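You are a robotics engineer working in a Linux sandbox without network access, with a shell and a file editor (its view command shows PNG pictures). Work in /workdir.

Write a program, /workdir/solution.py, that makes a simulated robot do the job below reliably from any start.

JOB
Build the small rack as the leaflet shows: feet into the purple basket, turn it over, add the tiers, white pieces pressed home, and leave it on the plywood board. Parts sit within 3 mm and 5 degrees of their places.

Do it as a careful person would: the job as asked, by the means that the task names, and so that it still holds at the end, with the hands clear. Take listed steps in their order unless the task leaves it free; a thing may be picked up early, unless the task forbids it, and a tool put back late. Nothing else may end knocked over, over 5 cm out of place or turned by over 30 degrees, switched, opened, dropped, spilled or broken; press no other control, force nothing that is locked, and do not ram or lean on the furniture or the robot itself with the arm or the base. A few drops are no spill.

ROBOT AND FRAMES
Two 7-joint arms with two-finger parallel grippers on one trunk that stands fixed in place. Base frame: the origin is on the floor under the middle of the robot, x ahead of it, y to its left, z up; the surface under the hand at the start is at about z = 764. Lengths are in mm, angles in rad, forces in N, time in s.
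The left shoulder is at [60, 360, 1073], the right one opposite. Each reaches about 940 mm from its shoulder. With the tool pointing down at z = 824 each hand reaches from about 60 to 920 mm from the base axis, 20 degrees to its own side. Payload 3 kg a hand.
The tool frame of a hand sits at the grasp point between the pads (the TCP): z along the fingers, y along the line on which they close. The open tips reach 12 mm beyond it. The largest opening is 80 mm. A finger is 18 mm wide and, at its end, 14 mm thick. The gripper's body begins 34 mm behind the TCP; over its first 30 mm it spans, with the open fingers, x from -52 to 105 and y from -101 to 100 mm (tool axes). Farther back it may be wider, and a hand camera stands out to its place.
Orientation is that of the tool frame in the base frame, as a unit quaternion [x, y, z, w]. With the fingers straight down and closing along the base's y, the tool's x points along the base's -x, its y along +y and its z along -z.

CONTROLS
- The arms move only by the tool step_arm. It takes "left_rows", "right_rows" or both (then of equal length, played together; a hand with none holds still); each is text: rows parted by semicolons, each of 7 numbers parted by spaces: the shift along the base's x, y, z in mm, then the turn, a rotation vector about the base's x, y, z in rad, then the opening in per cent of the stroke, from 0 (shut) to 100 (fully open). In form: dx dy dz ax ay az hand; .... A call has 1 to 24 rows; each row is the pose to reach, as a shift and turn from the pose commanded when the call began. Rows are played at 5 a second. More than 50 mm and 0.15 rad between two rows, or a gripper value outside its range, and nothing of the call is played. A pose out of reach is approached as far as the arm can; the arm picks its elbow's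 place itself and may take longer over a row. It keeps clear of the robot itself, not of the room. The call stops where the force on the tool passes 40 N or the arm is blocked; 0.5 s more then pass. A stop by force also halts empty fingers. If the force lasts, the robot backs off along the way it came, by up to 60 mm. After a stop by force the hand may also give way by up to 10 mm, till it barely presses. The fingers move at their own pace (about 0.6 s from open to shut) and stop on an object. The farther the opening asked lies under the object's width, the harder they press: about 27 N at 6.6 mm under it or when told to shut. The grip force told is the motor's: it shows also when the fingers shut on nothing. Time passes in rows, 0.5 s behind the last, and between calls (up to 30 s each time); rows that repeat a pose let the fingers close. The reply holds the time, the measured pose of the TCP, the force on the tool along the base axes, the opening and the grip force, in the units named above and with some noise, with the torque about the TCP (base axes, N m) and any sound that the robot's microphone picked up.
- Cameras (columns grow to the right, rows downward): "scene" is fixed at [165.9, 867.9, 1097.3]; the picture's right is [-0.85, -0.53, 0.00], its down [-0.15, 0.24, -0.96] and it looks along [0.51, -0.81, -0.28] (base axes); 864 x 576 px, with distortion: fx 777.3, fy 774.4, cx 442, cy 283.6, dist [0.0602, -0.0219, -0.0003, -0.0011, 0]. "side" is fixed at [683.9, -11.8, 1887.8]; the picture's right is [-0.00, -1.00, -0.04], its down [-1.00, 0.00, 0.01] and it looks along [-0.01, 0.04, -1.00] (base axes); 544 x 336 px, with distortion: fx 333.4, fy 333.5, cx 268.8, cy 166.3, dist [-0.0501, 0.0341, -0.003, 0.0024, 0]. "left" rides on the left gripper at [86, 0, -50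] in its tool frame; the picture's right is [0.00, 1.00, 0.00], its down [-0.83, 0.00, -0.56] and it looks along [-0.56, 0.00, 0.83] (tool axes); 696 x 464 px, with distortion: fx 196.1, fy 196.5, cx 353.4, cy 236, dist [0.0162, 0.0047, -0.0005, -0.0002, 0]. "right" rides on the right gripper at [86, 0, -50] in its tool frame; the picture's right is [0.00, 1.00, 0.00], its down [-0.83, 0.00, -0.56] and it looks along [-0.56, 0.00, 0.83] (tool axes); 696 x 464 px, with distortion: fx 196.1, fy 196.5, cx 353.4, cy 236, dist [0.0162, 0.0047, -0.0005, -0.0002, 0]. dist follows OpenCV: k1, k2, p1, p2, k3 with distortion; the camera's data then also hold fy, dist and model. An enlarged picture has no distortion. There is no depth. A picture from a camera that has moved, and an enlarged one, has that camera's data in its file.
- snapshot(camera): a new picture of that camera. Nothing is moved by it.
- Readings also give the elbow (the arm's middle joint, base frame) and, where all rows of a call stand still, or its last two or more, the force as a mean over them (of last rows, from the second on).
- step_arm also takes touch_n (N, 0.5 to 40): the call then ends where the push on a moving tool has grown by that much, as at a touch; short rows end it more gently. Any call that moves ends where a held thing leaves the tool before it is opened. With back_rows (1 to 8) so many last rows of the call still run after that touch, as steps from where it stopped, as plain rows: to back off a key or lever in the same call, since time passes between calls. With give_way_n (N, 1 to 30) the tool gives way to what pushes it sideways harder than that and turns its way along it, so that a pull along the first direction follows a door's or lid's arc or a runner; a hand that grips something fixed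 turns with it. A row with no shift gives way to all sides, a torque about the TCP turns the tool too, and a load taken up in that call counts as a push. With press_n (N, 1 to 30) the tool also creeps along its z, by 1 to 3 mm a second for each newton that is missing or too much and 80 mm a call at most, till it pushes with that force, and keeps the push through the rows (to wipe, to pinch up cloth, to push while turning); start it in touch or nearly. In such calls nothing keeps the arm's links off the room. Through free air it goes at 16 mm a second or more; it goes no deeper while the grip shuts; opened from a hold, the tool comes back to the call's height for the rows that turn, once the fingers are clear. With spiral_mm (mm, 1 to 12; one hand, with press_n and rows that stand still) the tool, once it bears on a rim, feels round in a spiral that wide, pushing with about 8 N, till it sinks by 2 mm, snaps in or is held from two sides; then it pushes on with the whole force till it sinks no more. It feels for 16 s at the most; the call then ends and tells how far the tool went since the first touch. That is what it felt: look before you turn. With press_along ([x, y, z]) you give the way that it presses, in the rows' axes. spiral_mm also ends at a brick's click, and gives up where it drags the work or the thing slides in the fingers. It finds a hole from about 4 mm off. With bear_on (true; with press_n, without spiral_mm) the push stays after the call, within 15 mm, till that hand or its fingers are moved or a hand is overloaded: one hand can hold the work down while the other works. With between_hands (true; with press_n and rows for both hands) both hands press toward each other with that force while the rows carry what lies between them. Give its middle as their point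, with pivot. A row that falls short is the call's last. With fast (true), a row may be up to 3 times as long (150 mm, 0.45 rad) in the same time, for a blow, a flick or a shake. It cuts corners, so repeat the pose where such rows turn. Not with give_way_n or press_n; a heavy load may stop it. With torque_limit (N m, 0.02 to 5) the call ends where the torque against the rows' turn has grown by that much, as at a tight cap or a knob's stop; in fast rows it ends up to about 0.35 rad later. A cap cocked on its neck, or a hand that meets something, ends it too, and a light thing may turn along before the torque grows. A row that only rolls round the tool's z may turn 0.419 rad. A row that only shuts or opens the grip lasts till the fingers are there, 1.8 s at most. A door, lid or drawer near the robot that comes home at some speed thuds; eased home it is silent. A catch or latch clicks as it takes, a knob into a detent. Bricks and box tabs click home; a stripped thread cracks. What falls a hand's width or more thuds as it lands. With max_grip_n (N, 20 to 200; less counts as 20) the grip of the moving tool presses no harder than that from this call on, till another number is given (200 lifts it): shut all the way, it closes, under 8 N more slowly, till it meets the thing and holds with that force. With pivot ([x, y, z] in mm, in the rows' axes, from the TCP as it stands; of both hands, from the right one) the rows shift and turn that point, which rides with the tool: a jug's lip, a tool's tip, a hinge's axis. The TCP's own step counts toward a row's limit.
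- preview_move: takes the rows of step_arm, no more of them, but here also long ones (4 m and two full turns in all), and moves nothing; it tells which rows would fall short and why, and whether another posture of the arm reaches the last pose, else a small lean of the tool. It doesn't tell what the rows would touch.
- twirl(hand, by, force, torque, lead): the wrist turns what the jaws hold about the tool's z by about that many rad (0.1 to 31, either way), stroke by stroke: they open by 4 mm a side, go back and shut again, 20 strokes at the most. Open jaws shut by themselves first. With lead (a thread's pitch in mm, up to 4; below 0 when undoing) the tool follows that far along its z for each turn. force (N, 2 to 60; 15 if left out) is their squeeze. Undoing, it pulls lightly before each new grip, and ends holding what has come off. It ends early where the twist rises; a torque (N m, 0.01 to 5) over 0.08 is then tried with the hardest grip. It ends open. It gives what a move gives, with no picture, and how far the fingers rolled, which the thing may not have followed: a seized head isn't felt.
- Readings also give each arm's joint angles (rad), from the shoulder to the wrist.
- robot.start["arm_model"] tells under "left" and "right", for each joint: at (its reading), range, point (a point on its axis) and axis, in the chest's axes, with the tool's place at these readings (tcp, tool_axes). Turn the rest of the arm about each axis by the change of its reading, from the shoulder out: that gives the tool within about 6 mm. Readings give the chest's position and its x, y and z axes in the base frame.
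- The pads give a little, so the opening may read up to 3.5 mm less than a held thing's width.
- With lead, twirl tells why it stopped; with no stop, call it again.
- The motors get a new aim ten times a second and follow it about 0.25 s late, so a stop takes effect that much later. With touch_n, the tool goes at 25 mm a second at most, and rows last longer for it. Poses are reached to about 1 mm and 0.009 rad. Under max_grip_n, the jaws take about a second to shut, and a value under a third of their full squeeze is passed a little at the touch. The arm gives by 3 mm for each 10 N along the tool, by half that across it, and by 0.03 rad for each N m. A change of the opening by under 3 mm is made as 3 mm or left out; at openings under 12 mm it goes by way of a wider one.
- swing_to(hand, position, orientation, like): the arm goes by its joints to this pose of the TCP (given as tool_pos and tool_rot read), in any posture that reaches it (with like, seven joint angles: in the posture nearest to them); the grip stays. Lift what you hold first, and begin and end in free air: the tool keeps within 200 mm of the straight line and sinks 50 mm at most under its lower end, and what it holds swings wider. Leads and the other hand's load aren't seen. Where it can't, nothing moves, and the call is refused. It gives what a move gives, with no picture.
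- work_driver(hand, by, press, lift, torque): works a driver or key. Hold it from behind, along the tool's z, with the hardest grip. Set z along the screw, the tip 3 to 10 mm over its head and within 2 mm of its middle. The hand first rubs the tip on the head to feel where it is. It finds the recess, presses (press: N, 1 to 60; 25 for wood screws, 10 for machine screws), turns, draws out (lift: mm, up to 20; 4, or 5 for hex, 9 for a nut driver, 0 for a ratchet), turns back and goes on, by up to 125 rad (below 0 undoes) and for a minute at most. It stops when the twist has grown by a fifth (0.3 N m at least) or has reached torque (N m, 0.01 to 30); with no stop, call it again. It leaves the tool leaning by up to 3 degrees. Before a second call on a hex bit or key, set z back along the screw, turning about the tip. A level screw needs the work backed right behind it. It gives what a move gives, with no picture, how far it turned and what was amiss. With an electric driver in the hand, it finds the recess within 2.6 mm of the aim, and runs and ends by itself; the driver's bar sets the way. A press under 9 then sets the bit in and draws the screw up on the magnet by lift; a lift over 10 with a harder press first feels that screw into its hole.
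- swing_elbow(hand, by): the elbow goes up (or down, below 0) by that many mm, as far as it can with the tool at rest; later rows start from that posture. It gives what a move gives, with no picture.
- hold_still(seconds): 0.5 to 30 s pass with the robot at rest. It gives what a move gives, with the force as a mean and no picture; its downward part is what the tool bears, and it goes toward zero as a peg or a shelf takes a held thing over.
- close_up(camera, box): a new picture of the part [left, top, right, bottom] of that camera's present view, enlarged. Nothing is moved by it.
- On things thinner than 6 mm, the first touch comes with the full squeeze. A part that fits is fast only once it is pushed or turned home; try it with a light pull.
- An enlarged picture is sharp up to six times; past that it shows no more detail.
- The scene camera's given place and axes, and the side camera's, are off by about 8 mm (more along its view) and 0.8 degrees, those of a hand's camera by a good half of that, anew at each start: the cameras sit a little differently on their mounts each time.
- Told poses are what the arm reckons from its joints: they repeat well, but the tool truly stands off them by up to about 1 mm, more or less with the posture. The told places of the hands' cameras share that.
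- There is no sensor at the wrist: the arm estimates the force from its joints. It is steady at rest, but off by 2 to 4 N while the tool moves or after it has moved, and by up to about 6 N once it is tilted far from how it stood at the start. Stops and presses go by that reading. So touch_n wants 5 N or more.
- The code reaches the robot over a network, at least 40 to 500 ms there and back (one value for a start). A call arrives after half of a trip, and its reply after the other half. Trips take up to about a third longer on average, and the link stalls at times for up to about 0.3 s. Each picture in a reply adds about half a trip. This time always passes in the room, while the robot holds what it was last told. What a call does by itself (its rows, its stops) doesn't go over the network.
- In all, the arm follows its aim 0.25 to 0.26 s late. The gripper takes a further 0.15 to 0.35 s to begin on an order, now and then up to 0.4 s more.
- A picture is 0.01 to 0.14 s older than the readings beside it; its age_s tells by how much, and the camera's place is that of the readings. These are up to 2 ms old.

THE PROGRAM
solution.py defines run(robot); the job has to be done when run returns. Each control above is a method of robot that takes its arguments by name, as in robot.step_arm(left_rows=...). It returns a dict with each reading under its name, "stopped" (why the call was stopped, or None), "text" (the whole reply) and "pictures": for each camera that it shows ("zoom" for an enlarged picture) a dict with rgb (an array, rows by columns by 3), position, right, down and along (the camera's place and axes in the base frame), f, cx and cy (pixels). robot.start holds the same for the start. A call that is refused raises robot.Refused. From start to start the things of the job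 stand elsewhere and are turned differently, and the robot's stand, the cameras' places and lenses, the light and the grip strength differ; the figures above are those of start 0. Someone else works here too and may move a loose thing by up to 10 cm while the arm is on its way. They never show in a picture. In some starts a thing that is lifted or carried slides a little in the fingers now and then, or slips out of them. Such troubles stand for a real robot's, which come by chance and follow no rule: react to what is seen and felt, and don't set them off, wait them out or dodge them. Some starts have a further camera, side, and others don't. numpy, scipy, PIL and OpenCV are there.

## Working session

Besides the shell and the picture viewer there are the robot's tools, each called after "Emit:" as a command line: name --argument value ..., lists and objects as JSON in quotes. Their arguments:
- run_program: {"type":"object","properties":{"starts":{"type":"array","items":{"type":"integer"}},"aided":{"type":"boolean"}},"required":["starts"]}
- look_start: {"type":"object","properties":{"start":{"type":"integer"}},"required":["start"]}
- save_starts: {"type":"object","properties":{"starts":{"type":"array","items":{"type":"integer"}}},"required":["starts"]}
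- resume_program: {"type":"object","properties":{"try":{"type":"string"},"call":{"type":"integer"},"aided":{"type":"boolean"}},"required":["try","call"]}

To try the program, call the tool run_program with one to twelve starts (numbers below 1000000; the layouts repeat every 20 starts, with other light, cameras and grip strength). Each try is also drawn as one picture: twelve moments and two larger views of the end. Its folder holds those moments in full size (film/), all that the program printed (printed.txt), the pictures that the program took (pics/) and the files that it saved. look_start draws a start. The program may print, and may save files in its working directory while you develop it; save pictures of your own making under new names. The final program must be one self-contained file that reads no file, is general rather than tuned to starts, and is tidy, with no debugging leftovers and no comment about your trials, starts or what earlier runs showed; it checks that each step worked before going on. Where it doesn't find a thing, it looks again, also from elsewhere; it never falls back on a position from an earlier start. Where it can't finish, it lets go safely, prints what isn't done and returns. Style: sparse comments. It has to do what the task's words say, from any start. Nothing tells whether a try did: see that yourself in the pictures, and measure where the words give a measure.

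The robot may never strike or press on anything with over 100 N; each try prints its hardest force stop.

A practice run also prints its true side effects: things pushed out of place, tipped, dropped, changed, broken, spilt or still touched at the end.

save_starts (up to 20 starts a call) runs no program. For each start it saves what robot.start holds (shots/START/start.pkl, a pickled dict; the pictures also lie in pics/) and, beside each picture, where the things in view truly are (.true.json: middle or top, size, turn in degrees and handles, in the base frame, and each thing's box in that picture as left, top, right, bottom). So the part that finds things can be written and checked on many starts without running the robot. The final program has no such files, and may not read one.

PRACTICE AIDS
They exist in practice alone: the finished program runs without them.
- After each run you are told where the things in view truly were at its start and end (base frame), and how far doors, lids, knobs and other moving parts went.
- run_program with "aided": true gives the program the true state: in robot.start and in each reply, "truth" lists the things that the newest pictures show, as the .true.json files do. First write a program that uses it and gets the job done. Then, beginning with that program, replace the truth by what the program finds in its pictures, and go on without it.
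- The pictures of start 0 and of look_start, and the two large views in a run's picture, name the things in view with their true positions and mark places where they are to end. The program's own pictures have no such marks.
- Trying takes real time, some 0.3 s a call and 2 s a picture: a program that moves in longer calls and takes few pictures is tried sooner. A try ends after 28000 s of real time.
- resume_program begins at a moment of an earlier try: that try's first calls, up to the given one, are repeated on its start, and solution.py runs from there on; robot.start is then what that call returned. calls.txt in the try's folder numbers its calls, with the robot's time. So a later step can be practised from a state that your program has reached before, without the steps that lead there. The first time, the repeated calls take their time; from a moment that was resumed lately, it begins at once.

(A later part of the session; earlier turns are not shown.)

View /workdir/tmp/drops_final.png

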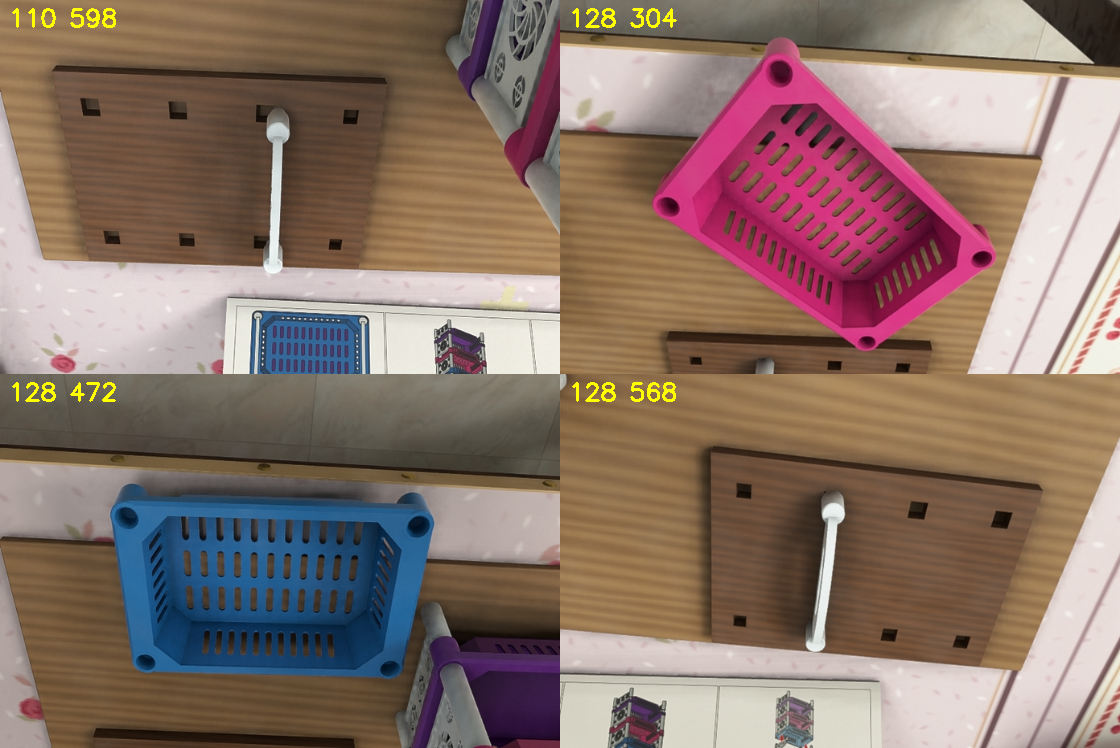

